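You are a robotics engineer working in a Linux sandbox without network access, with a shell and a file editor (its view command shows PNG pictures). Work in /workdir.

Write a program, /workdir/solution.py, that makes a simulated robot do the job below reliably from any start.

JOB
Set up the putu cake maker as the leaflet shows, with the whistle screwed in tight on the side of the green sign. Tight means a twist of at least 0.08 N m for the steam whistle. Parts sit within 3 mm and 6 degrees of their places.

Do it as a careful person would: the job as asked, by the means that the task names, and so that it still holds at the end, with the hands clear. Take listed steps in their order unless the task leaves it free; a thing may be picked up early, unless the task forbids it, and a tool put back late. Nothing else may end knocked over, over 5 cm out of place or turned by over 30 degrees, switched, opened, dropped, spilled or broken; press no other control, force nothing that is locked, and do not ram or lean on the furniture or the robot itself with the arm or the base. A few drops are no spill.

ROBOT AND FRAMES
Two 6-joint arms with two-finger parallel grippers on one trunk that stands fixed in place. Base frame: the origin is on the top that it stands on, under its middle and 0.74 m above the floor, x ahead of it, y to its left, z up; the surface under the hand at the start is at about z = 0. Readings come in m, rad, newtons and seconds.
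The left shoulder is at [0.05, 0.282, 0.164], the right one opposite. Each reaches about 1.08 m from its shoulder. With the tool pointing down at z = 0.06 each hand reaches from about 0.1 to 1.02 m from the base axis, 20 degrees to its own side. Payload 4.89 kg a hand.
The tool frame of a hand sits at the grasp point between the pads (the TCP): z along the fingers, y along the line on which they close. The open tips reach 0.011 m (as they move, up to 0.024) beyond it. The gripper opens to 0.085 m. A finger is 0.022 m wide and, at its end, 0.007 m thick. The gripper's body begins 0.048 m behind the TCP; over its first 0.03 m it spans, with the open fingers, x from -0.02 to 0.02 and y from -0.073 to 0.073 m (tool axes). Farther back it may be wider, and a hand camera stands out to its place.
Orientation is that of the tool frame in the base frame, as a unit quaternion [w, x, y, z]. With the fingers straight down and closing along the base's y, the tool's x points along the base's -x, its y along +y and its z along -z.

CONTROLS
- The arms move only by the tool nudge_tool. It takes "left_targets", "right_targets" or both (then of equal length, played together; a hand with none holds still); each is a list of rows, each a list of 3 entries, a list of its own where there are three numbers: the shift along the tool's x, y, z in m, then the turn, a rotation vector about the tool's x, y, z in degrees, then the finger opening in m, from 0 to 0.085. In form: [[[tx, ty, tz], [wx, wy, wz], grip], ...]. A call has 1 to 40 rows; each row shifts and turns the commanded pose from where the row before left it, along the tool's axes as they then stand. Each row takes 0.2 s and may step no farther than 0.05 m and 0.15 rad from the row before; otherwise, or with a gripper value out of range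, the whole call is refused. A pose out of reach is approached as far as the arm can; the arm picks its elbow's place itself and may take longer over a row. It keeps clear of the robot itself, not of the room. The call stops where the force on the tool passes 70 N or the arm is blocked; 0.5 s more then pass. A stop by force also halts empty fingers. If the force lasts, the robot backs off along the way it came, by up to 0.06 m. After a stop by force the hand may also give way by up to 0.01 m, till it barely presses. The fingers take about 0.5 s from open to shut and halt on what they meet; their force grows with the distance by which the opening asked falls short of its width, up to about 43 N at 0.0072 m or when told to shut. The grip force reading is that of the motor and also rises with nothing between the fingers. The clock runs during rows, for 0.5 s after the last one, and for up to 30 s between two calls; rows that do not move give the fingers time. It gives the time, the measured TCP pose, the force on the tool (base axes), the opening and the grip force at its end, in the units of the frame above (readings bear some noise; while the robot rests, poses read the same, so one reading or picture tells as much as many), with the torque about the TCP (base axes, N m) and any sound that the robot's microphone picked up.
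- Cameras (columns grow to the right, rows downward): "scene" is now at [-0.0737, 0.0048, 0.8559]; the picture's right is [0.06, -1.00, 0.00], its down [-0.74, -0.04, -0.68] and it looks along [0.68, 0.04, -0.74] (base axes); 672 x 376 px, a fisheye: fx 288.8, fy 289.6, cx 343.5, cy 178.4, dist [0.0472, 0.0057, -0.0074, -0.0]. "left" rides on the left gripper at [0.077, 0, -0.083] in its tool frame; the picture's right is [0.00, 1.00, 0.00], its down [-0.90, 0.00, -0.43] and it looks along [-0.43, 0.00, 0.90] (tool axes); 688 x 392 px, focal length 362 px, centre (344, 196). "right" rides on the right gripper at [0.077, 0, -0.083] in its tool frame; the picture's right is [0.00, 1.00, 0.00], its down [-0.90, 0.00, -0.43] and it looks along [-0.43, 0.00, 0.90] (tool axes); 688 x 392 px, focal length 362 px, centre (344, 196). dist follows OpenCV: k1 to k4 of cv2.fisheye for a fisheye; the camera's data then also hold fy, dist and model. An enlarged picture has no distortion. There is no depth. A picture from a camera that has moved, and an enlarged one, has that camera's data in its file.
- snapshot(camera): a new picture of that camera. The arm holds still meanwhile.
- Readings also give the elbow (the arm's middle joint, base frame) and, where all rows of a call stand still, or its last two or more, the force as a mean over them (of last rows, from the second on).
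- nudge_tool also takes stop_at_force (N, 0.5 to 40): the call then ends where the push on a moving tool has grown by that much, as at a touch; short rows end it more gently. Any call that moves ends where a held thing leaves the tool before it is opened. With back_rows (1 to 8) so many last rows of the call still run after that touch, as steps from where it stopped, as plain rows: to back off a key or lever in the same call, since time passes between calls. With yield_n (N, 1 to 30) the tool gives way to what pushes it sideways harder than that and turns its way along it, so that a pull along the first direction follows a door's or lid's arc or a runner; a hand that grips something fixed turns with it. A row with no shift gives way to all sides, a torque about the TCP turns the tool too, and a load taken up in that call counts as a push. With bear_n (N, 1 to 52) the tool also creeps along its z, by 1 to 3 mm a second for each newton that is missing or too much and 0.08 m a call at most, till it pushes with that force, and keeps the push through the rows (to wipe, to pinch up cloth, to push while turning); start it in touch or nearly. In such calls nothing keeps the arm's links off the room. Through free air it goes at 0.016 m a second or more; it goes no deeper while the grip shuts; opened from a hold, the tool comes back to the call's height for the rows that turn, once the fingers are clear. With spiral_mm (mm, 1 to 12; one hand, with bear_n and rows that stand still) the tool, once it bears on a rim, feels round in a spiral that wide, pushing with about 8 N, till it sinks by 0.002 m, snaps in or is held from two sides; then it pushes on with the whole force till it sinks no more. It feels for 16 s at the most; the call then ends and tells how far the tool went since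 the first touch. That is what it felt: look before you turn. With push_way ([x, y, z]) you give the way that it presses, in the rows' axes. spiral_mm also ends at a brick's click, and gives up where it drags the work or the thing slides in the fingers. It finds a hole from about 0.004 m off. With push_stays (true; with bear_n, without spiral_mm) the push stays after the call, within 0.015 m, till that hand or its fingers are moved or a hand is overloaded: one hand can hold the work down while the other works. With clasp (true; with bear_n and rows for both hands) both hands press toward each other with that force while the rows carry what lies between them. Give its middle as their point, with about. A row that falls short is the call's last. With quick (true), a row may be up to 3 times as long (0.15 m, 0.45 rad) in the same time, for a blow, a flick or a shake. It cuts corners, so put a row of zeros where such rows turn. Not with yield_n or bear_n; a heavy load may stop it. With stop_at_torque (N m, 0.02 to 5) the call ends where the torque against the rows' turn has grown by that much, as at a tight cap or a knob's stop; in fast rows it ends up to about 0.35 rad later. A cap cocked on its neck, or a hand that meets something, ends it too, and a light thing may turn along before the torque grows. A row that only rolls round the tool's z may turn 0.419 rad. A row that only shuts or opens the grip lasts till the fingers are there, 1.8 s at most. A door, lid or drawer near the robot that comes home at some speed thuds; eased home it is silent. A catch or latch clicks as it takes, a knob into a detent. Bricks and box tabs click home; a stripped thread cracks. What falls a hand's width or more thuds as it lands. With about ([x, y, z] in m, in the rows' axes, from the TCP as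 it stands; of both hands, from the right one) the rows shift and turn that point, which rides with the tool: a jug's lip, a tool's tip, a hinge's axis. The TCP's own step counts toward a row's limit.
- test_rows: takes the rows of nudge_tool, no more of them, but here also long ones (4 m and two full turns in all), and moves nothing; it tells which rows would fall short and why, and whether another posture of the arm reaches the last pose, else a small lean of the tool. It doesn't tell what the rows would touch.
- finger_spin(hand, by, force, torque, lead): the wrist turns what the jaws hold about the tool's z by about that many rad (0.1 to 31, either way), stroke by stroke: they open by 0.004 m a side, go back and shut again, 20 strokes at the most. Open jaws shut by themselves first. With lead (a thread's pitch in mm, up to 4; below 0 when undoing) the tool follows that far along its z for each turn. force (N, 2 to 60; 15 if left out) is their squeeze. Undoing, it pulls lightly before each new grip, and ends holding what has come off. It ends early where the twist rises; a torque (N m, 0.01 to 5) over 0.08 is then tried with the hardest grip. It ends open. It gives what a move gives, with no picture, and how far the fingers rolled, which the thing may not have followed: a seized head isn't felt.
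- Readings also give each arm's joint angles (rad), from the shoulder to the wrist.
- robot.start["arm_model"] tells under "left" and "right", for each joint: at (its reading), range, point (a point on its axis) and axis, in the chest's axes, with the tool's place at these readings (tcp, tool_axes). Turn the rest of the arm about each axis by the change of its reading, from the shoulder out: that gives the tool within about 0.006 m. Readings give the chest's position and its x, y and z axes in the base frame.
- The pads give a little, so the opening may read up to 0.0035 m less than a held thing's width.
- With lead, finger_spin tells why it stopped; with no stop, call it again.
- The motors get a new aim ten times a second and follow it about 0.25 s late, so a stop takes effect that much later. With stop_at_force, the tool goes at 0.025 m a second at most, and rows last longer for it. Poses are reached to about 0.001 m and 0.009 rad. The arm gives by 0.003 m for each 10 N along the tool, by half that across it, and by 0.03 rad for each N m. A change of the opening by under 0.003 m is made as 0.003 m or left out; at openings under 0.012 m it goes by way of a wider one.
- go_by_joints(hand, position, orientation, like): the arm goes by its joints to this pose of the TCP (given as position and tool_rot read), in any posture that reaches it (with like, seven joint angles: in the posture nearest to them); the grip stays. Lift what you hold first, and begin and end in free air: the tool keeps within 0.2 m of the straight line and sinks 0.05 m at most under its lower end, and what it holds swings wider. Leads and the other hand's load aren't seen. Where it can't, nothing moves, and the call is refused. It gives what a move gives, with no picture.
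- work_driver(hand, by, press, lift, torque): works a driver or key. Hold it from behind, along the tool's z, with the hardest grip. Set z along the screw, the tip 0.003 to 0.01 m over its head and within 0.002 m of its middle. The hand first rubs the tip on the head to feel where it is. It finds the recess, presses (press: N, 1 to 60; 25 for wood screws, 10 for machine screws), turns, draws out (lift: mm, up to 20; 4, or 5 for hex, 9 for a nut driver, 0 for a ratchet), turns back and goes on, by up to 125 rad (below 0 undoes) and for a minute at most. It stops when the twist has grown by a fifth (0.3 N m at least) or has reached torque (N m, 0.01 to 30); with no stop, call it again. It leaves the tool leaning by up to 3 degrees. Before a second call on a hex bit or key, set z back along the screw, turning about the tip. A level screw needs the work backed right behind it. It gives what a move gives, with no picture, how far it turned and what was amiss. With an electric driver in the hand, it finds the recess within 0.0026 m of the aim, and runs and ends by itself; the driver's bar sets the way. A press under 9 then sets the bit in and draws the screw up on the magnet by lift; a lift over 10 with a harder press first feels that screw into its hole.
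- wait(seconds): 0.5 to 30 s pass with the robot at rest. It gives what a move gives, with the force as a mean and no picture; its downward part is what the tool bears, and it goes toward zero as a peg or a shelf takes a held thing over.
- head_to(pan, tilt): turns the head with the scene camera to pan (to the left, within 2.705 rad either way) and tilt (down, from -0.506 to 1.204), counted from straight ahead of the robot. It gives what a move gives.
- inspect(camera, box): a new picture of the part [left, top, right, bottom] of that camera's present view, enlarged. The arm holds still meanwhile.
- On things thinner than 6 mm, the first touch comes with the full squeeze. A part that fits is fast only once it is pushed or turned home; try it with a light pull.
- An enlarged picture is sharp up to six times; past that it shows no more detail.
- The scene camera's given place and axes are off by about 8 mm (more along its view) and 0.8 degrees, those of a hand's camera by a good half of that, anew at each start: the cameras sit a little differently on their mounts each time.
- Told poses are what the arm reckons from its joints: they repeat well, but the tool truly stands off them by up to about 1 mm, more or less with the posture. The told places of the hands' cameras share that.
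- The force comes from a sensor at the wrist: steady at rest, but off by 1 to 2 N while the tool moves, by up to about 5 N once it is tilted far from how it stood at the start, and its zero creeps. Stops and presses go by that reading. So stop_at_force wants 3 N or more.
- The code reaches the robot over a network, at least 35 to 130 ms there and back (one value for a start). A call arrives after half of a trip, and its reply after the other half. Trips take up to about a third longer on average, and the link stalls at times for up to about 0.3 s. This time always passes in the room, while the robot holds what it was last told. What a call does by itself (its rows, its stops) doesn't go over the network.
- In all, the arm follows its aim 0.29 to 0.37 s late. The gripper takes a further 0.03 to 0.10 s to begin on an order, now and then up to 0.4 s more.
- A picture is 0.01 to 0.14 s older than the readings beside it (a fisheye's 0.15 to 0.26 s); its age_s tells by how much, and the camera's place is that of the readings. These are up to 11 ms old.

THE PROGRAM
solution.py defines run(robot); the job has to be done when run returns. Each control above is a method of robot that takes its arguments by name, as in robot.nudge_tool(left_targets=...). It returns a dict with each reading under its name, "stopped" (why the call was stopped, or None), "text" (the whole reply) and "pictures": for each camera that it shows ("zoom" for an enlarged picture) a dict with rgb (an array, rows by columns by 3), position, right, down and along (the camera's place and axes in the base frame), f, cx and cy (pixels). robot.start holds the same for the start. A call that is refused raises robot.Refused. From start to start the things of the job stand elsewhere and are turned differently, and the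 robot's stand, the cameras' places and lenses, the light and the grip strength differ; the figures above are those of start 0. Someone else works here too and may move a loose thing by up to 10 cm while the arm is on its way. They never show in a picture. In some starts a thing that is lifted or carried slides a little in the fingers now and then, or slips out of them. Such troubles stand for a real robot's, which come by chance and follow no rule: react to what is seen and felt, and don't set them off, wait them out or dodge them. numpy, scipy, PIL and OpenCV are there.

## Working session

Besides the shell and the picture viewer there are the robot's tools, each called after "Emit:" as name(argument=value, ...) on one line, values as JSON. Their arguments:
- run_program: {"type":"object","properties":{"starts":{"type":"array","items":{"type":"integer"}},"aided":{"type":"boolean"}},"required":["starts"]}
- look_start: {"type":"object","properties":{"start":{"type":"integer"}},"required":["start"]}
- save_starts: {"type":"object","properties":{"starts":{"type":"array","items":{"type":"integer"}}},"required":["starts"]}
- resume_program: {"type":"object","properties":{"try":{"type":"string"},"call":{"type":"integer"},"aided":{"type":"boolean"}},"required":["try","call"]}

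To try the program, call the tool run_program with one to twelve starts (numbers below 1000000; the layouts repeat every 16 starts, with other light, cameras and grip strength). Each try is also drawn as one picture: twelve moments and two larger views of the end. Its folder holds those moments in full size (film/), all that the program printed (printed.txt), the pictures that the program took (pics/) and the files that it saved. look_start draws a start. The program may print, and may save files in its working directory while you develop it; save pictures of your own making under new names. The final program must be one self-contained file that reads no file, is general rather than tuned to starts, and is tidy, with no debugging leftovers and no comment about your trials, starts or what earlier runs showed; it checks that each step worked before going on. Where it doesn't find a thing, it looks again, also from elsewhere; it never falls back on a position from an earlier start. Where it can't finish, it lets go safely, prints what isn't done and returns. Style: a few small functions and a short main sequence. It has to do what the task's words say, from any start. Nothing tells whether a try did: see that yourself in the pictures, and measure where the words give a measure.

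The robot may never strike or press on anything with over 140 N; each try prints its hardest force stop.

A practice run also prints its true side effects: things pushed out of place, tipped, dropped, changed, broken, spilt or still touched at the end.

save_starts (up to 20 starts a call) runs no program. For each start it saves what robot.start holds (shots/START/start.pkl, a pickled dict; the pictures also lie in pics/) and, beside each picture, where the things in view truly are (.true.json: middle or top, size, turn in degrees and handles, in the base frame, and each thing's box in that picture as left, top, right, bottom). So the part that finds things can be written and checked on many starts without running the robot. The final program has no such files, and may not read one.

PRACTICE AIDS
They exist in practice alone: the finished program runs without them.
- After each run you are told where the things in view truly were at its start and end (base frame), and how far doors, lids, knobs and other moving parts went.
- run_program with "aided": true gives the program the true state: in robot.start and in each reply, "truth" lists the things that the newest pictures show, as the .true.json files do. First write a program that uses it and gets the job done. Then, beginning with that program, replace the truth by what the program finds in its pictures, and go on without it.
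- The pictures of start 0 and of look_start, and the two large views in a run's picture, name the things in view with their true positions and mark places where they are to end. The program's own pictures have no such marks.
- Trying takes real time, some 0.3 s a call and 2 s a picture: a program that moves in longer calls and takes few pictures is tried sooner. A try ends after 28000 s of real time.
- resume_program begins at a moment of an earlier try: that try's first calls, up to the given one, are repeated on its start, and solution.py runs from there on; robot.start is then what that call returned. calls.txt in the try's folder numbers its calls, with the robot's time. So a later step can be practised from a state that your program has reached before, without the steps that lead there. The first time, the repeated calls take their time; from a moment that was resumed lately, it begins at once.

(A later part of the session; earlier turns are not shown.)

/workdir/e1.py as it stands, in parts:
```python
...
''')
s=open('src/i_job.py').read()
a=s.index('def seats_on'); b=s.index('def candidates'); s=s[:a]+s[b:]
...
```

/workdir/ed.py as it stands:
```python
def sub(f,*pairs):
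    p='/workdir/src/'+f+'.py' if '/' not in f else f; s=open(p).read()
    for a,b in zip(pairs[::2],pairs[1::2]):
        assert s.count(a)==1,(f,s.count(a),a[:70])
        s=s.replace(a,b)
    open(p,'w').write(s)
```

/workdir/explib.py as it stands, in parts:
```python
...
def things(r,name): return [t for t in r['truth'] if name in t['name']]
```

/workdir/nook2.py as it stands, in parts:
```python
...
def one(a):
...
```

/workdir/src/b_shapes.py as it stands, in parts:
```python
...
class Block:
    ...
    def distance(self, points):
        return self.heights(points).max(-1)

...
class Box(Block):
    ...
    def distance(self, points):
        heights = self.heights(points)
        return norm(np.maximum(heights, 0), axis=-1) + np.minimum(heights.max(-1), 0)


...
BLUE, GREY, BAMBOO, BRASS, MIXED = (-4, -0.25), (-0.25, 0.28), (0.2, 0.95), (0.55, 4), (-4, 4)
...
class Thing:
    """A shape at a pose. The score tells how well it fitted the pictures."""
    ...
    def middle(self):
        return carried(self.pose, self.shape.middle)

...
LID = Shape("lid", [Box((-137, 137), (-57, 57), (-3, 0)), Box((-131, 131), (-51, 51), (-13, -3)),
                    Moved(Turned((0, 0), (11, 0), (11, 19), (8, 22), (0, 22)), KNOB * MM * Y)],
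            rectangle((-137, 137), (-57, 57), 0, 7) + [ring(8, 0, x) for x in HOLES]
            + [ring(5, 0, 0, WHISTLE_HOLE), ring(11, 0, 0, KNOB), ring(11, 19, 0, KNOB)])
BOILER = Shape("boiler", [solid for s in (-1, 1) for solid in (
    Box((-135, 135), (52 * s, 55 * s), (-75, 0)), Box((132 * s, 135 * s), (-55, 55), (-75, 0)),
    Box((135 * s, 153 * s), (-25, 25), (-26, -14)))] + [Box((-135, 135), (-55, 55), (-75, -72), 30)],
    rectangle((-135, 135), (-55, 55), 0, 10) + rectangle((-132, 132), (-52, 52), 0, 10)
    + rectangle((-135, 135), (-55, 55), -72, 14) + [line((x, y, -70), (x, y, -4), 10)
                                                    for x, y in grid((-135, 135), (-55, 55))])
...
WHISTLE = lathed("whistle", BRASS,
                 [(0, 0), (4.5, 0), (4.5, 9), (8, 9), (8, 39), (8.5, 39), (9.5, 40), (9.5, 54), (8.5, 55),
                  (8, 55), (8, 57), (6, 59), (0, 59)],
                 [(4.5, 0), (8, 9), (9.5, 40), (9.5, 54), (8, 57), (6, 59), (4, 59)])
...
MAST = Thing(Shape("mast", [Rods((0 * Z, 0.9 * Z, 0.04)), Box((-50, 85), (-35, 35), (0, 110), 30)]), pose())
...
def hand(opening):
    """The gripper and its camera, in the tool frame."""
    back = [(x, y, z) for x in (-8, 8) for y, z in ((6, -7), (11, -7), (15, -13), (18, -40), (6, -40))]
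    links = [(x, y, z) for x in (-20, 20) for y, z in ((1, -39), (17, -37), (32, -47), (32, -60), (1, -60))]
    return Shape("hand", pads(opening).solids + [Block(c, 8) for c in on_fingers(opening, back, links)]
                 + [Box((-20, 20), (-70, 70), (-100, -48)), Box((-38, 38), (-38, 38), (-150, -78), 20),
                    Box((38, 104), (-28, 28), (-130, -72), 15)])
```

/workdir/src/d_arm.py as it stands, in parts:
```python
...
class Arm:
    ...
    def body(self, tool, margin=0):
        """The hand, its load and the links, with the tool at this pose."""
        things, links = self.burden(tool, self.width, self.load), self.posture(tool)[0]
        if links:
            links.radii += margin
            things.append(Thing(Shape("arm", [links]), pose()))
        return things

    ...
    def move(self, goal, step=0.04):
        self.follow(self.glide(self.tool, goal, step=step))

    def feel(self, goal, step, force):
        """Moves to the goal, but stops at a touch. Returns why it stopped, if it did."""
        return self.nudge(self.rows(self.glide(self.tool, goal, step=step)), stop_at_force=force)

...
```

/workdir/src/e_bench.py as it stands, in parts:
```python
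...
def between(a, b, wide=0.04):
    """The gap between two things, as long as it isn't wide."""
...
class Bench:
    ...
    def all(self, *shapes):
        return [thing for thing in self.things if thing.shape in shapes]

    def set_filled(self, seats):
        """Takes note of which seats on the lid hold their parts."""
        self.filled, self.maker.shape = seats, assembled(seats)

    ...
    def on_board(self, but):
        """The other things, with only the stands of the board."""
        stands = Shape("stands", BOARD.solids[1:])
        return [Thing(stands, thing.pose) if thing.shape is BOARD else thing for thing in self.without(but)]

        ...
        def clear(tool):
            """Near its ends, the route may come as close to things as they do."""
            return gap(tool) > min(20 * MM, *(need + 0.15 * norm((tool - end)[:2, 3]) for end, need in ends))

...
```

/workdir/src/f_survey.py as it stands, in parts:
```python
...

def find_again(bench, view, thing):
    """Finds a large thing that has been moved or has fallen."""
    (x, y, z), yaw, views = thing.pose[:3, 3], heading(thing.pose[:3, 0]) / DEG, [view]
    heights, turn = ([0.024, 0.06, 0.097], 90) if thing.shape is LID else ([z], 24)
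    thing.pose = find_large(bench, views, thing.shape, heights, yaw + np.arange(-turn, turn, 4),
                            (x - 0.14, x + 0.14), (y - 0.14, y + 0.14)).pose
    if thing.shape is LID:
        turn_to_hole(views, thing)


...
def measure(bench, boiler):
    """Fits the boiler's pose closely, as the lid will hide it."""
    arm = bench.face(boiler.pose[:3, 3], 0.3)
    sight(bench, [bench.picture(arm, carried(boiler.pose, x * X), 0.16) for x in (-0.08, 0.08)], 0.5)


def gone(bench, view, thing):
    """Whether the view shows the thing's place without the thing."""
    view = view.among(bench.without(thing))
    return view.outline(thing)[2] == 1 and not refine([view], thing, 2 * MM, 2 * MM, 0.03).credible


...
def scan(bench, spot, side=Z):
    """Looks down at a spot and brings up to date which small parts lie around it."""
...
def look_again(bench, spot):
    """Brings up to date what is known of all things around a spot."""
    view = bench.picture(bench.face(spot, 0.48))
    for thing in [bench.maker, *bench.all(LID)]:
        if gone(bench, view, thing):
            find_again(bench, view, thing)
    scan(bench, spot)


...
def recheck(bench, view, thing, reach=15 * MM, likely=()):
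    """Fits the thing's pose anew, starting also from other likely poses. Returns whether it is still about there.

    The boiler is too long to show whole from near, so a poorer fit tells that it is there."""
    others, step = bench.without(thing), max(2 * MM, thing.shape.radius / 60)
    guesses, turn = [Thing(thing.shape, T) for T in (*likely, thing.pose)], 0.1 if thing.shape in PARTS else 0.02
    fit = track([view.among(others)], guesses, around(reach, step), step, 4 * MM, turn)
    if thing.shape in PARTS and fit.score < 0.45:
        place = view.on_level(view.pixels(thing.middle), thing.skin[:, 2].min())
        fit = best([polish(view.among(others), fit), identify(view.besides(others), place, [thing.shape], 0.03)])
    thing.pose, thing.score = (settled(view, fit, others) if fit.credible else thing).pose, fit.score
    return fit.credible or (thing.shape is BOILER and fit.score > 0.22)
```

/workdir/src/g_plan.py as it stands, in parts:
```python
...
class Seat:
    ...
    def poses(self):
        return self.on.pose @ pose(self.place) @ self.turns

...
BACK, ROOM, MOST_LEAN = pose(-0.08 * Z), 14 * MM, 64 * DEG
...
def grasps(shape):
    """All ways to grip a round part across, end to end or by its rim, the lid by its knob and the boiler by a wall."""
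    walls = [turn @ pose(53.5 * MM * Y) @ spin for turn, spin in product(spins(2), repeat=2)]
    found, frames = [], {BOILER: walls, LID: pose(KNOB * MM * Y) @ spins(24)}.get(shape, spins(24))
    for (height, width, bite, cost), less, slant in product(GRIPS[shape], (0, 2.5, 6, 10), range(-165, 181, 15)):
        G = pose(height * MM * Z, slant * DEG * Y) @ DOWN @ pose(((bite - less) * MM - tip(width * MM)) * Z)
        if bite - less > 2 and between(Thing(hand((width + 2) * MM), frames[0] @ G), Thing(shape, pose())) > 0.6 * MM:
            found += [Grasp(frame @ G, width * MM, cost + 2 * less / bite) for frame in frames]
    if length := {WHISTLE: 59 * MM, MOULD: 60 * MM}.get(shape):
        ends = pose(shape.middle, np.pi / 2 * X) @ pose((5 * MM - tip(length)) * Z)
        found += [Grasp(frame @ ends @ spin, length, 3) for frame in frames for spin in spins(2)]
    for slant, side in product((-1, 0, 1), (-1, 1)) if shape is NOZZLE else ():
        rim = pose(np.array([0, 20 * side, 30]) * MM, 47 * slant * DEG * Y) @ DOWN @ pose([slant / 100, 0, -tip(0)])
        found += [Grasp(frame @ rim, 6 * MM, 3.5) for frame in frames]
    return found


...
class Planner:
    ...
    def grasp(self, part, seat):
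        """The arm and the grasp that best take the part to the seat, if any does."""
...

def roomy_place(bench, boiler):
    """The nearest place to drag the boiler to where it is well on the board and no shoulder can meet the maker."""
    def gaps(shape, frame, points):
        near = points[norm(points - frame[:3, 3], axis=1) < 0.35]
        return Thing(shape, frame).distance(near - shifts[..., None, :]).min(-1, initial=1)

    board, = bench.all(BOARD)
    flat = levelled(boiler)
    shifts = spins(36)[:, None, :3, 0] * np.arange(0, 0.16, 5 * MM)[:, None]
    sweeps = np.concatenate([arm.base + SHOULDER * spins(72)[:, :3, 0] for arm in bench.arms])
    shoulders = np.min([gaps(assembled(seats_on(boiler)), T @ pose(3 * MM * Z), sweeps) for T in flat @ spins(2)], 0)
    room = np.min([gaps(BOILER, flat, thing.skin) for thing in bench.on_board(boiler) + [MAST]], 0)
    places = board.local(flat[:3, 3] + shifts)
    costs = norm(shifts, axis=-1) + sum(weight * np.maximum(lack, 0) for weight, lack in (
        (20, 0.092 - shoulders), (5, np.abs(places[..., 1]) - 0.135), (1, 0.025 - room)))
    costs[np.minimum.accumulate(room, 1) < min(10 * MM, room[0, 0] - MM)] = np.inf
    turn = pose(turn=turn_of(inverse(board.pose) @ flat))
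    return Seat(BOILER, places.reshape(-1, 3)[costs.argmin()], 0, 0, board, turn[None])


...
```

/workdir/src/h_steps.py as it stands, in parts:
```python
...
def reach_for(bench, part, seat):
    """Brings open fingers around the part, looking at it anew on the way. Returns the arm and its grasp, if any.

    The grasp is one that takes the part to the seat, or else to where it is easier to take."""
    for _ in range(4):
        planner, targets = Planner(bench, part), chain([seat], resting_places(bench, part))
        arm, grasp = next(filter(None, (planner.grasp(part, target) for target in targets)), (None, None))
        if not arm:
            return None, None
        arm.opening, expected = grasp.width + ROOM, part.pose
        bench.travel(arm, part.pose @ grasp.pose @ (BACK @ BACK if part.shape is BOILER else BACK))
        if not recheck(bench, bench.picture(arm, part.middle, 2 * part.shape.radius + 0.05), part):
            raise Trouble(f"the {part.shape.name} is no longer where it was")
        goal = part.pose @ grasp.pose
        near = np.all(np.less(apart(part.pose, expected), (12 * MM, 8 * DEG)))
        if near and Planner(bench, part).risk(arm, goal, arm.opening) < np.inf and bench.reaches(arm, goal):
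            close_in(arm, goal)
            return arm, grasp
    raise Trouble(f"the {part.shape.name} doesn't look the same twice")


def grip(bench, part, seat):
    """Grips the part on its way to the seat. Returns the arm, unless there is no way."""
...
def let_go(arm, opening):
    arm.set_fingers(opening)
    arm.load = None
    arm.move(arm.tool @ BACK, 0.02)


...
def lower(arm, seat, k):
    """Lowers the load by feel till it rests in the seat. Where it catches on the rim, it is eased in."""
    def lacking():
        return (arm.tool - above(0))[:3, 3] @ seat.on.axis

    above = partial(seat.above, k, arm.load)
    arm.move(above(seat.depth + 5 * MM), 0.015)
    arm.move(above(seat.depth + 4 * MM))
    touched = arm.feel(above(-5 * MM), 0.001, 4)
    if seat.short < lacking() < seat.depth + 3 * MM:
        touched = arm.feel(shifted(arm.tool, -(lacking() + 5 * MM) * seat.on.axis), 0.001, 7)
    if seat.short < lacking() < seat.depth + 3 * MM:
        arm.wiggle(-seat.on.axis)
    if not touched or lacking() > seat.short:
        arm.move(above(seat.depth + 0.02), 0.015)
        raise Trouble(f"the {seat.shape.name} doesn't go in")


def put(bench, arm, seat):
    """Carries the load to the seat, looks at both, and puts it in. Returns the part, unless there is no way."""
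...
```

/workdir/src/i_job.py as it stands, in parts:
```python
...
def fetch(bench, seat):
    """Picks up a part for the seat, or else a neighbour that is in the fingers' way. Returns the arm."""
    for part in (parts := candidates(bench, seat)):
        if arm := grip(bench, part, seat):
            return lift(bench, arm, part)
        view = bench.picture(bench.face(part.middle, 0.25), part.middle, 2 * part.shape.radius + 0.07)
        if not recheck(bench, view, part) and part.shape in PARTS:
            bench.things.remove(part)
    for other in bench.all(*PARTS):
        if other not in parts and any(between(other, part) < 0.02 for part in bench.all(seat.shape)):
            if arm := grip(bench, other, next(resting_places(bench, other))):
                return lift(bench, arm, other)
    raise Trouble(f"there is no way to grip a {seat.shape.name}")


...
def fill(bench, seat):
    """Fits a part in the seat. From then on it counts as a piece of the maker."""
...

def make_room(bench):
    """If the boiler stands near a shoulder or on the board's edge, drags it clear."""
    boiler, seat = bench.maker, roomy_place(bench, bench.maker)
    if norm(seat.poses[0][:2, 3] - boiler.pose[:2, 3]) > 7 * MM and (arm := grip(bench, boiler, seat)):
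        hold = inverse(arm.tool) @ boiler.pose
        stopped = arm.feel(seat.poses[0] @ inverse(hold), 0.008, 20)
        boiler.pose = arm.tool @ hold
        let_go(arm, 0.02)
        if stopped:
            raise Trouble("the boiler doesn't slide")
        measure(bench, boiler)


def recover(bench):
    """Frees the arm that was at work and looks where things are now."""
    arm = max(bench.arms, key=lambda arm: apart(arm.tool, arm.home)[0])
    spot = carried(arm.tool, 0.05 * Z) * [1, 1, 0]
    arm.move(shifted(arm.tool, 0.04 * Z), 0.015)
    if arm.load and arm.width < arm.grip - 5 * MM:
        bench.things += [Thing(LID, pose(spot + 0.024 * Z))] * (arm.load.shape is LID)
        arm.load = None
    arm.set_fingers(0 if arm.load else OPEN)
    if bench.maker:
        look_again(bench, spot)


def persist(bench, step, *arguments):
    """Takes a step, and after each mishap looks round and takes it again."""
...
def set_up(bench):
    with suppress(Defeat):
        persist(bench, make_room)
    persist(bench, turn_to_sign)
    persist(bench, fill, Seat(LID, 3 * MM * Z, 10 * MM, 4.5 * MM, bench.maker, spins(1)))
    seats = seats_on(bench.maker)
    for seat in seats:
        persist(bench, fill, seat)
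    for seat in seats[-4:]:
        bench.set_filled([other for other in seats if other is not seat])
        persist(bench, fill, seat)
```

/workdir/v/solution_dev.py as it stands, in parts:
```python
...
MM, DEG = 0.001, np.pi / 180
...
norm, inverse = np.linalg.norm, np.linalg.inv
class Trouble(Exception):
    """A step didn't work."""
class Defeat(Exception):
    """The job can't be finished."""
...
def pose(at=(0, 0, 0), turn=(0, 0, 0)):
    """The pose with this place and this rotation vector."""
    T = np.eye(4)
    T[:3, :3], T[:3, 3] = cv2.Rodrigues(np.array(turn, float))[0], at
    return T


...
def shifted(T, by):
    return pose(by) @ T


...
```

```bash
cd /workdir && python - <<'EOF'
from ed import sub
sub('src/g_plan.py','''    walls = [turn @ pose(53.5''','''    if shape.tint is MIXED:
        return [grasp for grasp in grasps(LID) if not grasp.cost and all(
            between(Thing(hand(grasp.width + ROOM), grasp.pose @ pose(z * Z)), Thing(shape, pose())) > 2 * MM
            for z in (0, -0.03))]
    walls = [turn @ pose(53.5''',
'''def roomy_place(bench, boiler):
    """The nearest place to drag the boiler to where it is well on the board and no shoulder can meet the maker."""
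''','''def roomy_place(bench, boiler, cramped):
    """The nearest place to drag the boiler to where it is well on the board and no shoulder can meet the maker.

    The cramped parts are to get more room."""
''',
'''    room = np.min([gaps(BOILER, flat, thing.skin) for thing in bench.on_board(boiler) + [MAST]], 0)
''','''    rooms = {thing: gaps(BOILER, flat, thing.skin) for thing in bench.on_board(boiler) + [MAST]}
''',
'''        (20, 0.092 - shoulders), (5, np.abs(places[..., 1]) - 0.135), (1, 0.025 - room)))
    costs[np.minimum.accumulate(room, 1) < min(10 * MM, room[0, 0] - MM)] = np.inf
''','''        (20, 0.092 - shoulders), (5, np.abs(places[..., 1]) - 0.135), (1, 0.025 - np.min(list(rooms.values()), 0)),
        *((6, rooms[part][0, 0] + 0.05 - rooms[part]) for part in cramped)))
    for room in rooms.values():
        costs[np.minimum.accumulate(room, 1) < min(10 * MM, room[0, 0] - MM)] = np.inf
''')
sub('src/h_steps.py','(BACK @ BACK if part.shape is BOILER else BACK)','(BACK @ BACK if part is bench.maker else BACK)',
'''        raise Trouble(f"the {seat.shape.name} doesn't go in")
''','''        raise Trouble(f"the {seat.shape.name} doesn't go in")
    if between(arm.body(arm.tool)[0], seat.on) < MM:
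        arm.move(shifted(arm.tool, 2.5 * MM * seat.on.axis))
''',
'''    """Lowers the load by feel till it rests in the seat. Where it catches on the rim, it is eased in."""
''','''    """Lowers the load by feel till it rests in the seat. Where it catches on the rim, it is eased in.

    Finger tips that come down on the rim are raised off it, or they would wedge in it as they open."""
''')
sub('src/f_survey.py','''    The boiler is too long to show''','''    The maker is too long to show''','(thing.shape is BOILER and fit.score > 0.22)','(thing is bench.maker and fit.score > 0.22)',
'''            find_again(bench, view, thing)
    scan(bench, spot)
''','''            find_again(bench, view, thing)
    for seat in {seat.place[0]: seat for seat in bench.filled}.values():
        if seat.shape is not WHISTLE and gone(bench, view, part := Thing(seat.shape, seat.poses[0])):
            bench.set_filled([other for other in bench.filled if other is not seat])
            bench.things.append(part)
    scan(bench, spot)
''','''    """Brings up to date what is known of all things around a spot."""
''','''    """Brings up to date what is known of all things around a spot, and of the uppermost parts on the maker."""
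''')
sub('src/i_job.py','''    raise Trouble(f"there is no way to grip a {seat.shape.name}")
''','''    make_room(bench, [part for part in bench.all(seat.shape)
                      if part.middle[2] < 0.06 and bench.maker.distance(part.middle) < 0.09][:1])
    raise Trouble(f"there was no way to grip a {seat.shape.name}")
''',
'''def make_room(bench):
    """If the boiler stands near a shoulder or on the board's edge, drags it clear."""
    boiler, seat = bench.maker, roomy_place(bench, bench.maker)
    if norm(seat.poses[0][:2, 3] - boiler.pose[:2, 3]) > 7 * MM and (arm := grip(bench, boiler, seat)):
        hold = inverse(arm.tool) @ boiler.pose
        stopped = arm.feel(seat.poses[0] @ inverse(hold), 0.008, 20)
        boiler.pose = arm.tool @ hold
        let_go(arm, 0.02)
        if stopped:
            raise Trouble("the boiler doesn't slide")
        measure(bench, boiler)
''','''def fill_all(bench, seats):
    """Fills the seats in their order, and again if a mishap has emptied one."""
    for _ in range(2 * len(seats)):
        persist(bench, lambda _: fill(bench, next(seat for seat in seats if seat not in bench.filled)))
        if len(bench.filled) == len(seats):
            return
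    raise Defeat("the parts don't stay in their seats")


def make_room(bench, cramped=()):
    """If the boiler stands near a shoulder, on the board's edge or next to cramped parts, drags it clear."""
    maker, seat = bench.maker, roomy_place(bench, bench.maker, cramped)
    if norm(seat.poses[0][:2, 3] - maker.pose[:2, 3]) > 7 * MM and (arm := grip(bench, maker, seat)):
        hold = inverse(arm.tool) @ maker.pose
        stopped = arm.feel(seat.poses[0] @ inverse(hold), 0.008, 20)
        maker.pose = arm.tool @ hold
        let_go(arm, arm.width + ROOM)
        if stopped:
            raise Trouble("the boiler doesn't slide")
        if maker.shape is BOILER:
            measure(bench, maker)
''',
'''    for seat in seats:
        persist(bench, fill, seat)
    for seat in seats[-4:]:
        bench.set_filled([other for other in seats if other is not seat])
        persist(bench, fill, seat)
''','''    fill_all(bench, seats)
    for seat in seats[-4:]:
        bench.set_filled([other for other in seats if other is not seat])
        fill_all(bench, seats)
''',
'arm.width < arm.grip - 5 * MM','arm.width < max(arm.grip - 5 * MM, arm.grip / 2)')
EOF
grep -n "" runs/042_start302/calls.txt | sed -n '296,312p' | cut -d: -f2| tr '\n' ';'; echo; grep -n "" runs/042_start305/calls.txt | sed -n '290,320p' | cut -d: -f2 | tr '\n' ';'
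```

```text
296 624.6 s nudge_tool;297 626.1 s nudge_tool;298 626.4 s test_rows;299 629.9 s nudge_tool;300 630.0 s snapshot;301 630.6 s test_rows;302 633.9 s nudge_tool;303 634.1 s snapshot;304 634.4 s inspect;305 636.0 s inspect;306 638.7 s inspect;307 641.4 s test_rows;308 643.7 s nudge_tool;309 643.8 s inspect;310 646.5 s nudge_tool;311 647.6 s nudge_tool;312 647.9 s test_rows;
290 568.4 s snapshot;291 568.7 s inspect;292 569.6 s test_rows;293 573.7 s nudge_tool;294 573.8 s inspect;295 581.5 s test_rows;296 586.9 s nudge_tool;297 587.0 s inspect;298 588.6 s nudge_tool;299 589.7 s nudge_tool;300 590.3 s test_rows;301 593.6 s nudge_tool;302 593.7 s snapshot;303 594.6 s test_rows;304 598.0 s nudge_tool;305 598.1 s snapshot;306 599.1 s test_rows;307 602.6 s nudge_tool;308 602.8 s inspect;309 609.6 s test_rows;310 612.6 s nudge_tool;311 612.7 s inspect;312 614.4 s nudge_tool;313 615.5 s nudge_tool;314 615.9 s test_rows;315 618.4 s nudge_tool;316 618.5 s snapshot;317 619.3 s test_rows;318 622.2 s nudge_tool;319 622.4 s test_rows;320 625.9 s nudge_tool;
```

```bash
cd /workdir && ls && wc -l src/*.py && cat build.sh && diff -r old/src_ctx10b src
```

```text
ba.pkl
ba0.pkl
ba1.pkl
body.py
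body_survey.py
build.sh
cams.pkl
cams2.pkl
cast.pkl
cast.py
cast2.py
cast3.py
dat.py
dev.py
draw.py
e.py
e1.py
e2.py
e3.py
e4.py
e5.py
ed.py
explib.py
fdat.py
hd.py
held.pkl
k0.txt
k1.txt
kin.py
large.pkl
meas.pkl
mk.pkl
mk2.pkl
mont.py
nook.py
nook2.py
old
pics
prof
rim.py
runs
shots
sits.pkl
sl.py
sl2.py
solution.py
src
start0
stuck.py
t1.py
t10.py
t11.py
t12.py
t13.py
t14.py
t15.py
t16.py
t17.py
t18.py
t19.py
t2.py
t20.py
t21.py
t22.py
t23.py
t24.py
t25.py
t26.py
t27.pkl
t27.py
t28.py
t29.py
t3.py
t30.py
t31.py
t32.py
t33.py
t34.py
t35.py
t36.py
t37.py
t38.py
t39.py
t4.py
t40.py
t41.py
t42.py
t43.py
t44.py
t45.py
t46.py
t47.py
t48.py
t49.py
t5.py
t50.py
t6.py
t7.py
t8.py
t9.py
tm.pkl
v
wh.pkl
  112 src/a_geometry.py
  290 src/b_shapes.py
  248 src/c_view.py
  155 src/d_arm.py
  139 src/e_bench.py
  172 src/f_survey.py
  173 src/g_plan.py
  144 src/h_steps.py
  151 src/i_job.py
   32 src/y_run.py
  104 src/z_debug.py
 1720 total
#!/bin/bash
# build.sh [final]
if [ "$1" = final ]; then cat /workdir/src/[a-y]*.py > /workdir/solution.py; else cat /workdir/src/*.py > /workdir/solution.py; fi
python3 -m pyflakes /workdir/solution.py 2>/dev/null; python3 -c "import ast;ast.parse(open('/workdir/solution.py').read())"; wc -l /workdir/solution.py
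diff -r old/src_ctx10b/f_survey.py src/f_survey.py
135c135
<     """Brings up to date what is known of all things around a spot."""
---
>     """Brings up to date what is known of all things around a spot, and of the uppermost parts on the maker."""
139a140,143
>     for seat in {seat.place[0]: seat for seat in bench.filled}.values():
>         if seat.shape is not WHISTLE and gone(bench, view, part := Thing(seat.shape, seat.poses[0])):
>             bench.set_filled([other for other in bench.filled if other is not seat])
>             bench.things.append(part)
160c164
<     The boiler is too long to show whole from near, so a poorer fit tells that it is there."""
---
>     The maker is too long to show whole from near, so a poorer fit tells that it is there."""
168c172
<     return fit.credible or (thing.shape is BOILER and fit.score > 0.22)
---
>     return fit.credible or (thing is bench.maker and fit.score > 0.22)
diff -r old/src_ctx10b/g_plan.py src/g_plan.py
53c53,57
<     """All ways to grip a round part across its axis or end to end, the lid by its knob and the boiler by a wall."""
---
>     """All ways to grip a round part across, end to end or by its rim, the lid by its knob and the boiler by a wall."""
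>     if shape.tint is MIXED:
>         return [grasp for grasp in grasps(LID) if not grasp.cost and all(
>             between(Thing(hand(grasp.width + ROOM), grasp.pose @ pose(z * Z)), Thing(shape, pose())) > 2 * MM
>             for z in (0, -0.03))]
62a67,69
>     for slant, side in product((-1, 0, 1), (-1, 1)) if shape is NOZZLE else ():
>         rim = pose(np.array([0, 20 * side, 30]) * MM, 47 * slant * DEG * Y) @ DOWN @ pose([slant / 100, 0, -tip(0)])
>         found += [Grasp(frame @ rim, 6 * MM, 3.5) for frame in frames]
130,131c137,140
< def roomy_place(bench, boiler):
<     """The nearest place to drag the boiler to where it is well on the board and no shoulder can meet the maker."""
---
> def roomy_place(bench, boiler, cramped):
>     """The nearest place to drag the boiler to where it is well on the board and no shoulder can meet the maker.
> 
>     The cramped parts are to get more room."""
141c150
<     room = np.min([gaps(BOILER, flat, thing.skin) for thing in bench.on_board(boiler) + [MAST]], 0)
---
>     rooms = {thing: gaps(BOILER, flat, thing.skin) for thing in bench.on_board(boiler) + [MAST]}
144,145c153,156
<         (20, 0.092 - shoulders), (5, np.abs(places[..., 1]) - 0.135), (1, 0.025 - room)))
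<     costs[np.minimum.accumulate(room, 1) < min(10 * MM, room[0, 0] - MM)] = np.inf
---
>         (20, 0.092 - shoulders), (5, np.abs(places[..., 1]) - 0.135), (1, 0.025 - np.min(list(rooms.values()), 0)),
>         *((6, rooms[part][0, 0] + 0.05 - rooms[part]) for part in cramped)))
>     for room in rooms.values():
>         costs[np.minimum.accumulate(room, 1) < min(10 * MM, room[0, 0] - MM)] = np.inf
diff -r old/src_ctx10b/h_steps.py src/h_steps.py
23c23
<         bench.travel(arm, part.pose @ grasp.pose @ (BACK @ BACK if part.shape is BOILER else BACK))
---
>         bench.travel(arm, part.pose @ grasp.pose @ (BACK @ BACK if part is bench.maker else BACK))
71c71,73
<     """Lowers the load by feel till it rests in the seat. Where it catches on the rim, it is eased in."""
---
>     """Lowers the load by feel till it rests in the seat. Where it catches on the rim, it is eased in.
> 
>     Finger tips that come down on the rim are raised off it, or they would wedge in it as they open."""
85a88,89
>     if between(arm.body(arm.tool)[0], seat.on) < MM:
>         arm.move(shifted(arm.tool, 2.5 * MM * seat.on.axis))
diff -r old/src_ctx10b/i_job.py src/i_job.py
28c28,30
<     raise Trouble(f"there is no way to grip a {seat.shape.name}")
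---
>     make_room(bench, [part for part in bench.all(seat.shape)
>                       if part.middle[2] < 0.06 and bench.maker.distance(part.middle) < 0.09][:1])
>     raise Trouble(f"there was no way to grip a {seat.shape.name}")
80,84c82,95
< def make_room(bench):
<     """If the boiler stands near a shoulder or on the board's edge, drags it clear."""
<     boiler, seat = bench.maker, roomy_place(bench, bench.maker)
<     if norm(seat.poses[0][:2, 3] - boiler.pose[:2, 3]) > 7 * MM and (arm := grip(bench, boiler, seat)):
<         hold = inverse(arm.tool) @ boiler.pose
---
> def fill_all(bench, seats):
>     """Fills the seats in their order, and again if a mishap has emptied one."""
>     for _ in range(2 * len(seats)):
>         persist(bench, lambda _: fill(bench, next(seat for seat in seats if seat not in bench.filled)))
>         if len(bench.filled) == len(seats):
>             return
>     raise Defeat("the parts don't stay in their seats")
> 
> 
> def make_room(bench, cramped=()):
>     """If the boiler stands near a shoulder, on the board's edge or next to cramped parts, drags it clear."""
>     maker, seat = bench.maker, roomy_place(bench, bench.maker, cramped)
>     if norm(seat.poses[0][:2, 3] - maker.pose[:2, 3]) > 7 * MM and (arm := grip(bench, maker, seat)):
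>         hold = inverse(arm.tool) @ maker.pose
86,87c97,98
<         boiler.pose = arm.tool @ hold
<         let_go(arm, 0.02)
---
>         maker.pose = arm.tool @ hold
>         let_go(arm, arm.width + ROOM)
90c101,102
<         measure(bench, boiler)
---
>         if maker.shape is BOILER:
>             measure(bench, maker)
98c110
<     if arm.load and arm.width < arm.grip - 5 * MM:
---
>     if arm.load and arm.width < max(arm.grip - 5 * MM, arm.grip / 2):
135,136c147
<     for seat in seats:
<         persist(bench, fill, seat)
---
>     fill_all(bench, seats)
139c150
<         persist(bench, fill, seat)
---
>         fill_all(bench, seats)
```

```bash
cd /workdir && cat src/a_geometry.py src/b_shapes.py
```

```text
"""Sets up the putu cake maker: lid, whistle, four nozzles, four strainers, four moulds.

Things are found by fitting the outlines of their known shapes to the hand cameras' pictures.
Lengths are in m, except in the drawings of the shapes, which are in mm. Poses are 4 x 4 matrices.
"""
from contextlib import suppress
from copy import copy
from dataclasses import dataclass
from functools import cached_property, lru_cache, partial
from heapq import heapify, heappop, heappush
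from itertools import chain, islice, product

import cv2
import numpy as np
from scipy.spatial import ConvexHull
from scipy.spatial.transform import Rotation

MM, DEG = 0.001, np.pi / 180
X, Y, Z = np.eye(3)
norm, inverse = np.linalg.norm, np.linalg.inv


class Trouble(Exception):
    """A step didn't work."""


class Defeat(Exception):
    """The job can't be finished."""


# ---------------------------------------------------------------- geometry

def unit(v):
    return np.asarray(v, float) / max(norm(v), 1e-12)


def pose(at=(0, 0, 0), turn=(0, 0, 0)):
    """The pose with this place and this rotation vector."""
    T = np.eye(4)
    T[:3, :3], T[:3, 3] = cv2.Rodrigues(np.array(turn, float))[0], at
    return T


def spins(count):
    """Equal turns about z, all the way round."""
    return np.array([pose(turn=2 * np.pi * k / count * Z) for k in range(count)])


def carried(T, points):
    return np.asarray(points) @ T[:3, :3].T + T[:3, 3]


def shifted(T, by):
    return pose(by) @ T


def turned(T, turn, about):
    """T after a turn (a rotation vector in the base frame) about a point."""
    return pose(about, turn) @ pose(-np.asarray(about)) @ T


def turn_of(T):
    return Rotation.from_matrix(T[..., :3, :3]).as_rotvec()


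def apart(A, B):
    """The distance and the angle between poses."""
    return norm(A[..., :3, 3] - B[..., :3, 3], axis=-1), norm(turn_of(inverse(A) @ B), axis=-1)


def angle(a, b):
    return np.arccos(np.clip(unit(a) @ unit(b), -1, 1))


def lean(a, b):
    """The shortest turn that takes direction a to direction b."""
    axis = np.cross(a, b)
    return (unit(axis) if norm(axis) > 1e-9 else X) * angle(a, b)


def level(bearing):
    return np.array([np.cos(bearing), np.sin(bearing), 0])


def heading(v):
    return np.arctan2(v[..., 1], v[..., 0])


def grid(*axes):
    return np.stack(np.meshgrid(*axes, indexing="ij"), -1).reshape(-1, len(axes)).astype(float)


def nearest_on_rays(eye, points, places):
    """For each ray from a point to the eye and each place: how far along it and how far off the place lies."""
    rays = (eye - points) / norm(eye - points, axis=1, keepdims=True)
    offsets = places - points[:, None]
    along = np.clip((offsets * rays[:, None]).sum(-1), 0, norm(eye - points, axis=1, keepdims=True))
    return along, norm(offsets - along[..., None] * rays[:, None], axis=-1)


def by_cost(costs, surcharge):
    """Yields the index and the whole cost of each option, cheapest first.

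    Surcharges are worked out only as far as needed."""
    queue = [(cost, k, False) for k, cost in enumerate(costs) if cost < np.inf]
    heapify(queue)
    while queue:
        cost, k, final = heappop(queue)
        if final:
            yield k, cost
        elif (more := surcharge(k)) < np.inf:
            heappush(queue, (cost + more, k, True))


# ---------------------------------------------------------------- shapes

def line(a, b, spacing):
    """An edge, drawn in mm: points on a straight line, and the stretch of the line that each stands for."""
    a, b = np.asarray(a, float), np.asarray(b, float)
    count = max(1, round(norm(b - a) / spacing))
    return (a + np.outer((np.arange(count) + 0.5) / count, b - a)) * MM, np.tile(b - a, (count, 1)) * MM / count


def ring(radius, z, x=0, y=0):
    """An edge, drawn in mm: points on a level circle, and the stretch of the circle that each stands for."""
    out = np.array([level(a) for a in np.linspace(0, 2 * np.pi, int(10 + 1.8 * radius), endpoint=False)])
    return (radius * out + [x, y, z]) * MM, np.cross(Z, out) * 2 * np.pi * radius * MM / len(out)


def rings(*pairs):
    return [ring(radius, z) for radius, z in pairs]


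def loop(corners, spacing):
    return [line(a, b, spacing) for a, b in zip(corners, np.roll(corners, 1, 0))]


def rectangle(xs, ys, z, spacing):
    return loop(grid(xs, ys, [z])[[0, 1, 3, 2]], spacing)


class Block:
    """A convex solid, given by its corners (mm)."""

    def __init__(self, corners, spacing=12):
        corners = np.array(corners, float)
        self.planes = np.unique(ConvexHull(corners * MM).equations.round(7), axis=0)
        points = MM * grid(*[np.linspace(a, b, int((b - a) / spacing) + 2)
                             for a, b in zip(corners.min(0), corners.max(0))])
        self.skin = np.r_[corners * MM, points[np.abs(self.distance(points)) < 0.15 * spacing * MM]]

    def heights(self, points):
        return points @ self.planes[:, :3].T + self.planes[:, 3]

    def distance(self, points):
        return self.heights(points).max(-1)

    def hides(self, eye, points):
        near, far = self.heights(eye) + 0.3 * MM, self.heights(points) + 0.3 * MM
        crossing = near / np.where(near == far, 1e-9, near - far)
        enters = np.where(near > 0, np.where(far < 0, crossing, 1), 0).max(1)
        return enters < np.where((near <= 0) & (far > 0), crossing, 1).min(1)

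    def flanks(self, eye):
        return []


class Box(Block):
    """A block with square corners, given by its ranges in x, y and z (mm)."""

    def __init__(self, xs, ys, zs, spacing=12):
        super().__init__(grid(xs, ys, zs), spacing)

    def distance(self, points):
        heights = self.heights(points)
        return norm(np.maximum(heights, 0), axis=-1) + np.minimum(heights.max(-1), 0)


class Turned:
    """A round solid, given by the (radius, height) corners of its section (mm)."""
    CELL, PAD = 0.25, 8

    def __init__(self, *section):
        section = np.array(section, float)
        self.walls = list(zip(section, np.roll(section, -1, 0)))
        self.skin = np.concatenate([ring(r, z)[0][::2] for r, z in section])
        self.middle = (section[:, 1].min() + section[:, 1].max()) / 2 * MM * Z
        self.radius = norm(self.skin - self.middle, axis=1).max()
        self.origin = np.array([0, section[:, 1].min() - self.PAD])
        cells = np.round((section - self.origin) / self.CELL).astype(np.int32)
        solid = np.zeros(cells.max(0)[::-1] + int(self.PAD / self.CELL), np.uint8)
        cv2.fillPoly(solid, [cells], 1)
        outside, inside = (cv2.distanceTransform(m, cv2.DIST_L2, 0) for m in (1 - solid, solid))
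        self.table = outside - np.maximum(inside - 1, 0)

    def distance(self, points):
        flat = np.stack([np.hypot(points[..., 0], points[..., 1]), points[..., 2]], -1)
        cell = (flat / MM - self.origin) / self.CELL
        near = np.clip(np.round(cell), 0, np.array(self.table.shape[::-1]) - 1).astype(int)
        beyond = np.maximum(norm(cell - near, axis=-1) - 1, 0)
        return (self.table[near[..., 1], near[..., 0]] + beyond) * self.CELL * MM

    def hides(self, eye, points):
        along, off = nearest_on_rays(eye, points, self.middle[None])
        hidden = off[:, 0] < self.radius
        starts, along = points[hidden], along[hidden]
        first = np.maximum(along - self.radius, 0.8 * MM)
        steps = first + (along + self.radius - first) * np.linspace(0, 1, 24) ** 1.5
        rays = (eye - starts) / norm(eye - starts, axis=1, keepdims=True)
        hidden[hidden] = self.distance(starts[:, None] + steps[..., None] * rays[:, None]).min(1) < -0.1 * MM
        return hidden

    def flanks(self, eye):
        """The straight lines along which the walls turn away from the eye."""
        lines = []
        for (r0, z0), (r1, z1) in self.walls:
            if z1 - z0 > 4 and r0 > 0:
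                cosine = (r0 + (r1 - r0) * (eye[2] / MM - z0) / (z1 - z0)) / max(norm(eye[:2]) / MM, 1e-6)
                for side in (-1, 1) if abs(cosine) < 1 else ():
                    out = level(heading(eye) + side * np.arccos(cosine))
                    lines.append(line(r0 * out + z0 * Z, r1 * out + z1 * Z, 2))
        return lines


class Rods:
    """Rods with round ends, each given by two points and a radius (m), as chains of balls."""

    def __init__(self, *rods):
        chains = [np.linspace([*a, r], [*b, r], int(1.5 * norm(np.subtract(a, b)) / r) + 2) for a, b, r in rods]
        self.centres, self.radii = np.concatenate(chains)[:, :3], np.concatenate(chains)[:, 3]

    @property
    def skin(self):
        return np.concatenate([self.centres + np.outer(self.radii, way) for way in (X, Y, Z, -X, -Y, -Z)])

    def distance(self, points):
        return (norm(points[..., None, :] - self.centres, axis=-1) - self.radii).min(-1)

    def hides(self, eye, points):
        return (nearest_on_rays(eye, points, self.centres)[1] < self.radii).any(1)


class Moved:
    """A solid, shifted (m)."""

    def __init__(self, solid, by):
        self.solid, self.by, self.skin = solid, by, solid.skin + by

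    def distance(self, points):
        return self.solid.distance(points - self.by)

    def hides(self, eye, points):
        return self.solid.hides(eye - self.by, points - self.by)

    def flanks(self, eye):
        return [(points + self.by, along) for points, along in self.solid.flanks(eye - self.by)]


# Tints are ranges of the logarithm of red over blue.
BLUE, GREY, BAMBOO, BRASS, MIXED = (-4, -0.25), (-0.25, 0.28), (0.2, 0.95), (0.55, 4), (-4, 4)
FOUND = 0.35


class Shape:
    """Solids, the edges on them that show in a picture, and their tint."""

    def __init__(self, name, solids, edges=(), tint=GREY):
        self.name, self.solids, self.edges, self.tint = name, solids, list(edges), tint
        self.skin = np.concatenate([solid.skin for solid in solids])
        self.middle = (self.skin.min(0) + self.skin.max(0)) / 2
        self.radius = norm(self.skin - self.middle, axis=1).max()
        self.core = self.middle + 0.85 * (np.random.default_rng(0).choice(self.skin, 40) - self.middle)


@dataclass(eq=False)
class Thing:
    """A shape at a pose. The score tells how well it fitted the pictures."""
    shape: Shape
    pose: np.ndarray
    score: float = 0.0

    @property
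    def middle(self):
        return carried(self.pose, self.shape.middle)

    @property
    def axis(self):
        return self.pose[:3, 2]

    @property
    def skin(self):
        return carried(self.pose, self.shape.skin)

    @property
    def credible(self):
        """Whether it fitted well enough. A lying whistle has only faint edges across it, so it needs less."""
        return self.score > (0.22 if self.shape is WHISTLE and self.axis[2] < 0.3 else FOUND)

    def local(self, points):
        return (points - self.pose[:3, 3]) @ self.pose[:3, :3]

    def distance(self, points):
        local = self.local(points)
        return np.min([solid.distance(local) for solid in self.shape.solids], 0)

    def hides(self, eye, points):
        hidden = nearest_on_rays(eye, points, self.middle[None])[1][:, 0] < self.shape.radius + MM
        if hidden.any():
            eye, points = self.local(eye), self.local(points[hidden])
            hidden[hidden] = np.any([solid.hides(eye, points) for solid in self.shape.solids], 0)
        return hidden

    def outline(self, eye):
        """Points on the edges that face the eye, and their stretches."""
        edges = self.shape.edges + [f for solid in self.shape.solids for f in solid.flanks(self.local(eye))]
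        points, along = (np.concatenate(column) for column in zip(*edges))
        points, along = carried(self.pose, points), along @ self.pose[:3, :3].T
        seen = ~self.hides(eye, points)
        return points[seen], along[seen]


def lathed(name, tint, section, edges):
    return Shape(name, [Turned(*section)], rings(*edges), tint)


# The lid's origin is the middle of its top face and the boiler's the middle of its rim.
# The whistle's hole and the green sign are on their side of -y. The other origins lie at the foot.
HOLES, WHISTLE_HOLE, KNOB = (-106, -44, 44, 106), -40, 4
LID = Shape("lid", [Box((-137, 137), (-57, 57), (-3, 0)), Box((-131, 131), (-51, 51), (-13, -3)),
                    Moved(Turned((0, 0), (11, 0), (11, 19), (8, 22), (0, 22)), KNOB * MM * Y)],
            rectangle((-137, 137), (-57, 57), 0, 7) + [ring(8, 0, x) for x in HOLES]
            + [ring(5, 0, 0, WHISTLE_HOLE), ring(11, 0, 0, KNOB), ring(11, 19, 0, KNOB)])
BOILER = Shape("boiler", [solid for s in (-1, 1) for solid in (
    Box((-135, 135), (52 * s, 55 * s), (-75, 0)), Box((132 * s, 135 * s), (-55, 55), (-75, 0)),
    Box((135 * s, 153 * s), (-25, 25), (-26, -14)))] + [Box((-135, 135), (-55, 55), (-75, -72), 30)],
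    rectangle((-135, 135), (-55, 55), 0, 10) + rectangle((-132, 132), (-52, 52), 0, 10)
    + rectangle((-135, 135), (-55, 55), -72, 14) + [line((x, y, -70), (x, y, -4), 10)
                                                    for x, y in grid((-135, 135), (-55, 55))])
NOZZLE = lathed("nozzle", GREY,
                [(0, 0), (5.5, 0), (7.5, 2), (7.5, 14), (14, 14), (14, 17), (22.5, 28.5), (22.5, 39),
                 (21.5, 39), (19.5, 37), (19.5, 28), (0, 28)],
                [(5.5, 0), (7.5, 2), (14, 14), (22.5, 28.5), (22.5, 39), (19.5, 37), (19.5, 28), (5, 28)])
STRAINER = lathed("strainer", BRASS, [(0, 0), (18.5, 0), (18.5, 2), (13.5, 2), (13.5, 20), (11.5, 22), (0, 22)],
                  [(12, 0), (18.5, 0), (18.5, 2), (13.5, 2), (13.5, 20), (11.5, 22)])
MOULD = lathed("mould", BAMBOO, [(14, 0), (18.4, 0), (19, 0.6), (19, 59.4), (18.4, 60), (14, 60)],
               [(14, 0), (19, 0.6), (19, 59.4), (14, 60)])
WHISTLE = lathed("whistle", BRASS,
                 [(0, 0), (4.5, 0), (4.5, 9), (8, 9), (8, 39), (8.5, 39), (9.5, 40), (9.5, 54), (8.5, 55),
                  (8, 55), (8, 57), (6, 59), (0, 59)],
                 [(4.5, 0), (8, 9), (9.5, 40), (9.5, 54), (8, 57), (6, 59), (4, 59)])
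PLATE = Box((-430, 430), (-170, 170), (0, 12), 40)
BOARD = Shape("board", [PLATE, Box((-221, -189), (-131, 131), (0, 28)), Box((294, 326), (-56, -24), (0, 28))],
              rectangle((-430, 430), (-170, 170), 12, 30) + rectangle((-221, -189), (-131, 131), 28, 12)
              + rectangle((294, 326), (-56, -24), 28, 8) + [ring(8.5, 28, -205, y) for y in (-114, -38, 38, 114)], BLUE)
LEAFLET = Shape("leaflet", [Block([(x, y, z) for x in (-210, 210) for y, z in ((-97, 0), (68, 266), (97, 0))], 40)],
                loop(np.array([(-210, -97, 0), (210, -97, 0), (210, 68, 266), (-210, 68, 266)]), 14))
TABLE = Thing(Shape("table", [Box((-100, 740), (-760, 620), (-100, 0), 400)]), pose())
MAST = Thing(Shape("mast", [Rods((0 * Z, 0.9 * Z, 0.04)), Box((-50, 85), (-35, 35), (0, 110), 30)]), pose())
PARTS = WHISTLE, NOZZLE, STRAINER, MOULD
# Tilts in degrees: of parts that lie flat, at which parts are looked for, and at which they may be put down.
LYING = {WHISTLE: 87, NOZZLE: 61, STRAINER: 105, MOULD: 90}
TILTS = {WHISTLE: (0, 87, 110), NOZZLE: (0, 22, 42, 61, 180), STRAINER: (0, 35, 105, 180), MOULD: (0, 90)}
RESTS = {WHISTLE: (0, 87), NOZZLE: (0, 61, 100), STRAINER: (0, 35, 105), MOULD: (0, 90), LID: (0,)}


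def assembled(seats):
    """The shape of the closed boiler with parts in these seats, in the lid's frame."""
    solids, edges = LID.solids + [Moved(solid, -3 * MM * Z) for solid in BOILER.solids], list(LID.edges)
    for seat in seats:
        solids += [Moved(solid, seat.place) for solid in seat.shape.solids]
        edges += [(points + seat.place, along) for points, along in seat.shape.edges]
    return Shape("maker", solids, edges, MIXED)


def tip(opening):
    """How far the finger tips reach beyond the TCP."""
    return np.sqrt((57.5 * MM) ** 2 - (opening / 2 - 5.5 * MM) ** 2) - 33 * MM


def on_fingers(opening, *drawings):
    """Each drawing on both fingers. It is drawn with y outward from the pad's face and z from its tip."""
    origin = np.array([0, opening / 2, tip(opening)]) / MM
    return [(origin + points) * [1, s, 1] for points in drawings for s in (-1, 1)]


def pads(opening):
    corners = [(s * x, y, z) for s in (-1, 1) for y in (0, 6.7) for x, z in ((8, 0), (11, -3), (11, -37.4))]
    edges = [[(10.9, y, -36), (10.9, y, -6)] for y in (0, 1.55, 6.65)] + [
        [(-10.9, 0, -36), (-10.9, 0, -6)], [(10, 2, -2), (10, 6, -2)], [(10.9, 0.5, -37.4), (10.9, 6, -37.4)],
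        [(-7, 0, -0.1), (7, 0, -0.1)], [(-9, 0, -37.4), (9, 0, -37.4)], [(-2, 1.55, -37.4), (9, 1.55, -37.4)]]
    return Shape("pads", [Block(c, 5) for c in on_fingers(opening, corners)],
                 [line(a, b, 1) for a, b in on_fingers(opening, *edges)], MIXED)


@lru_cache(maxsize=None)
def hand(opening):
    """The gripper and its camera, in the tool frame."""
    back = [(x, y, z) for x in (-8, 8) for y, z in ((6, -7), (11, -7), (15, -13), (18, -40), (6, -40))]
    links = [(x, y, z) for x in (-20, 20) for y, z in ((1, -39), (17, -37), (32, -47), (32, -60), (1, -60))]
    return Shape("hand", pads(opening).solids + [Block(c, 8) for c in on_fingers(opening, back, links)]
                 + [Box((-20, 20), (-70, 70), (-100, -48)), Box((-38, 38), (-38, 38), (-150, -78), 20),
                    Box((38, 104), (-28, 28), (-130, -72), 15)])
```

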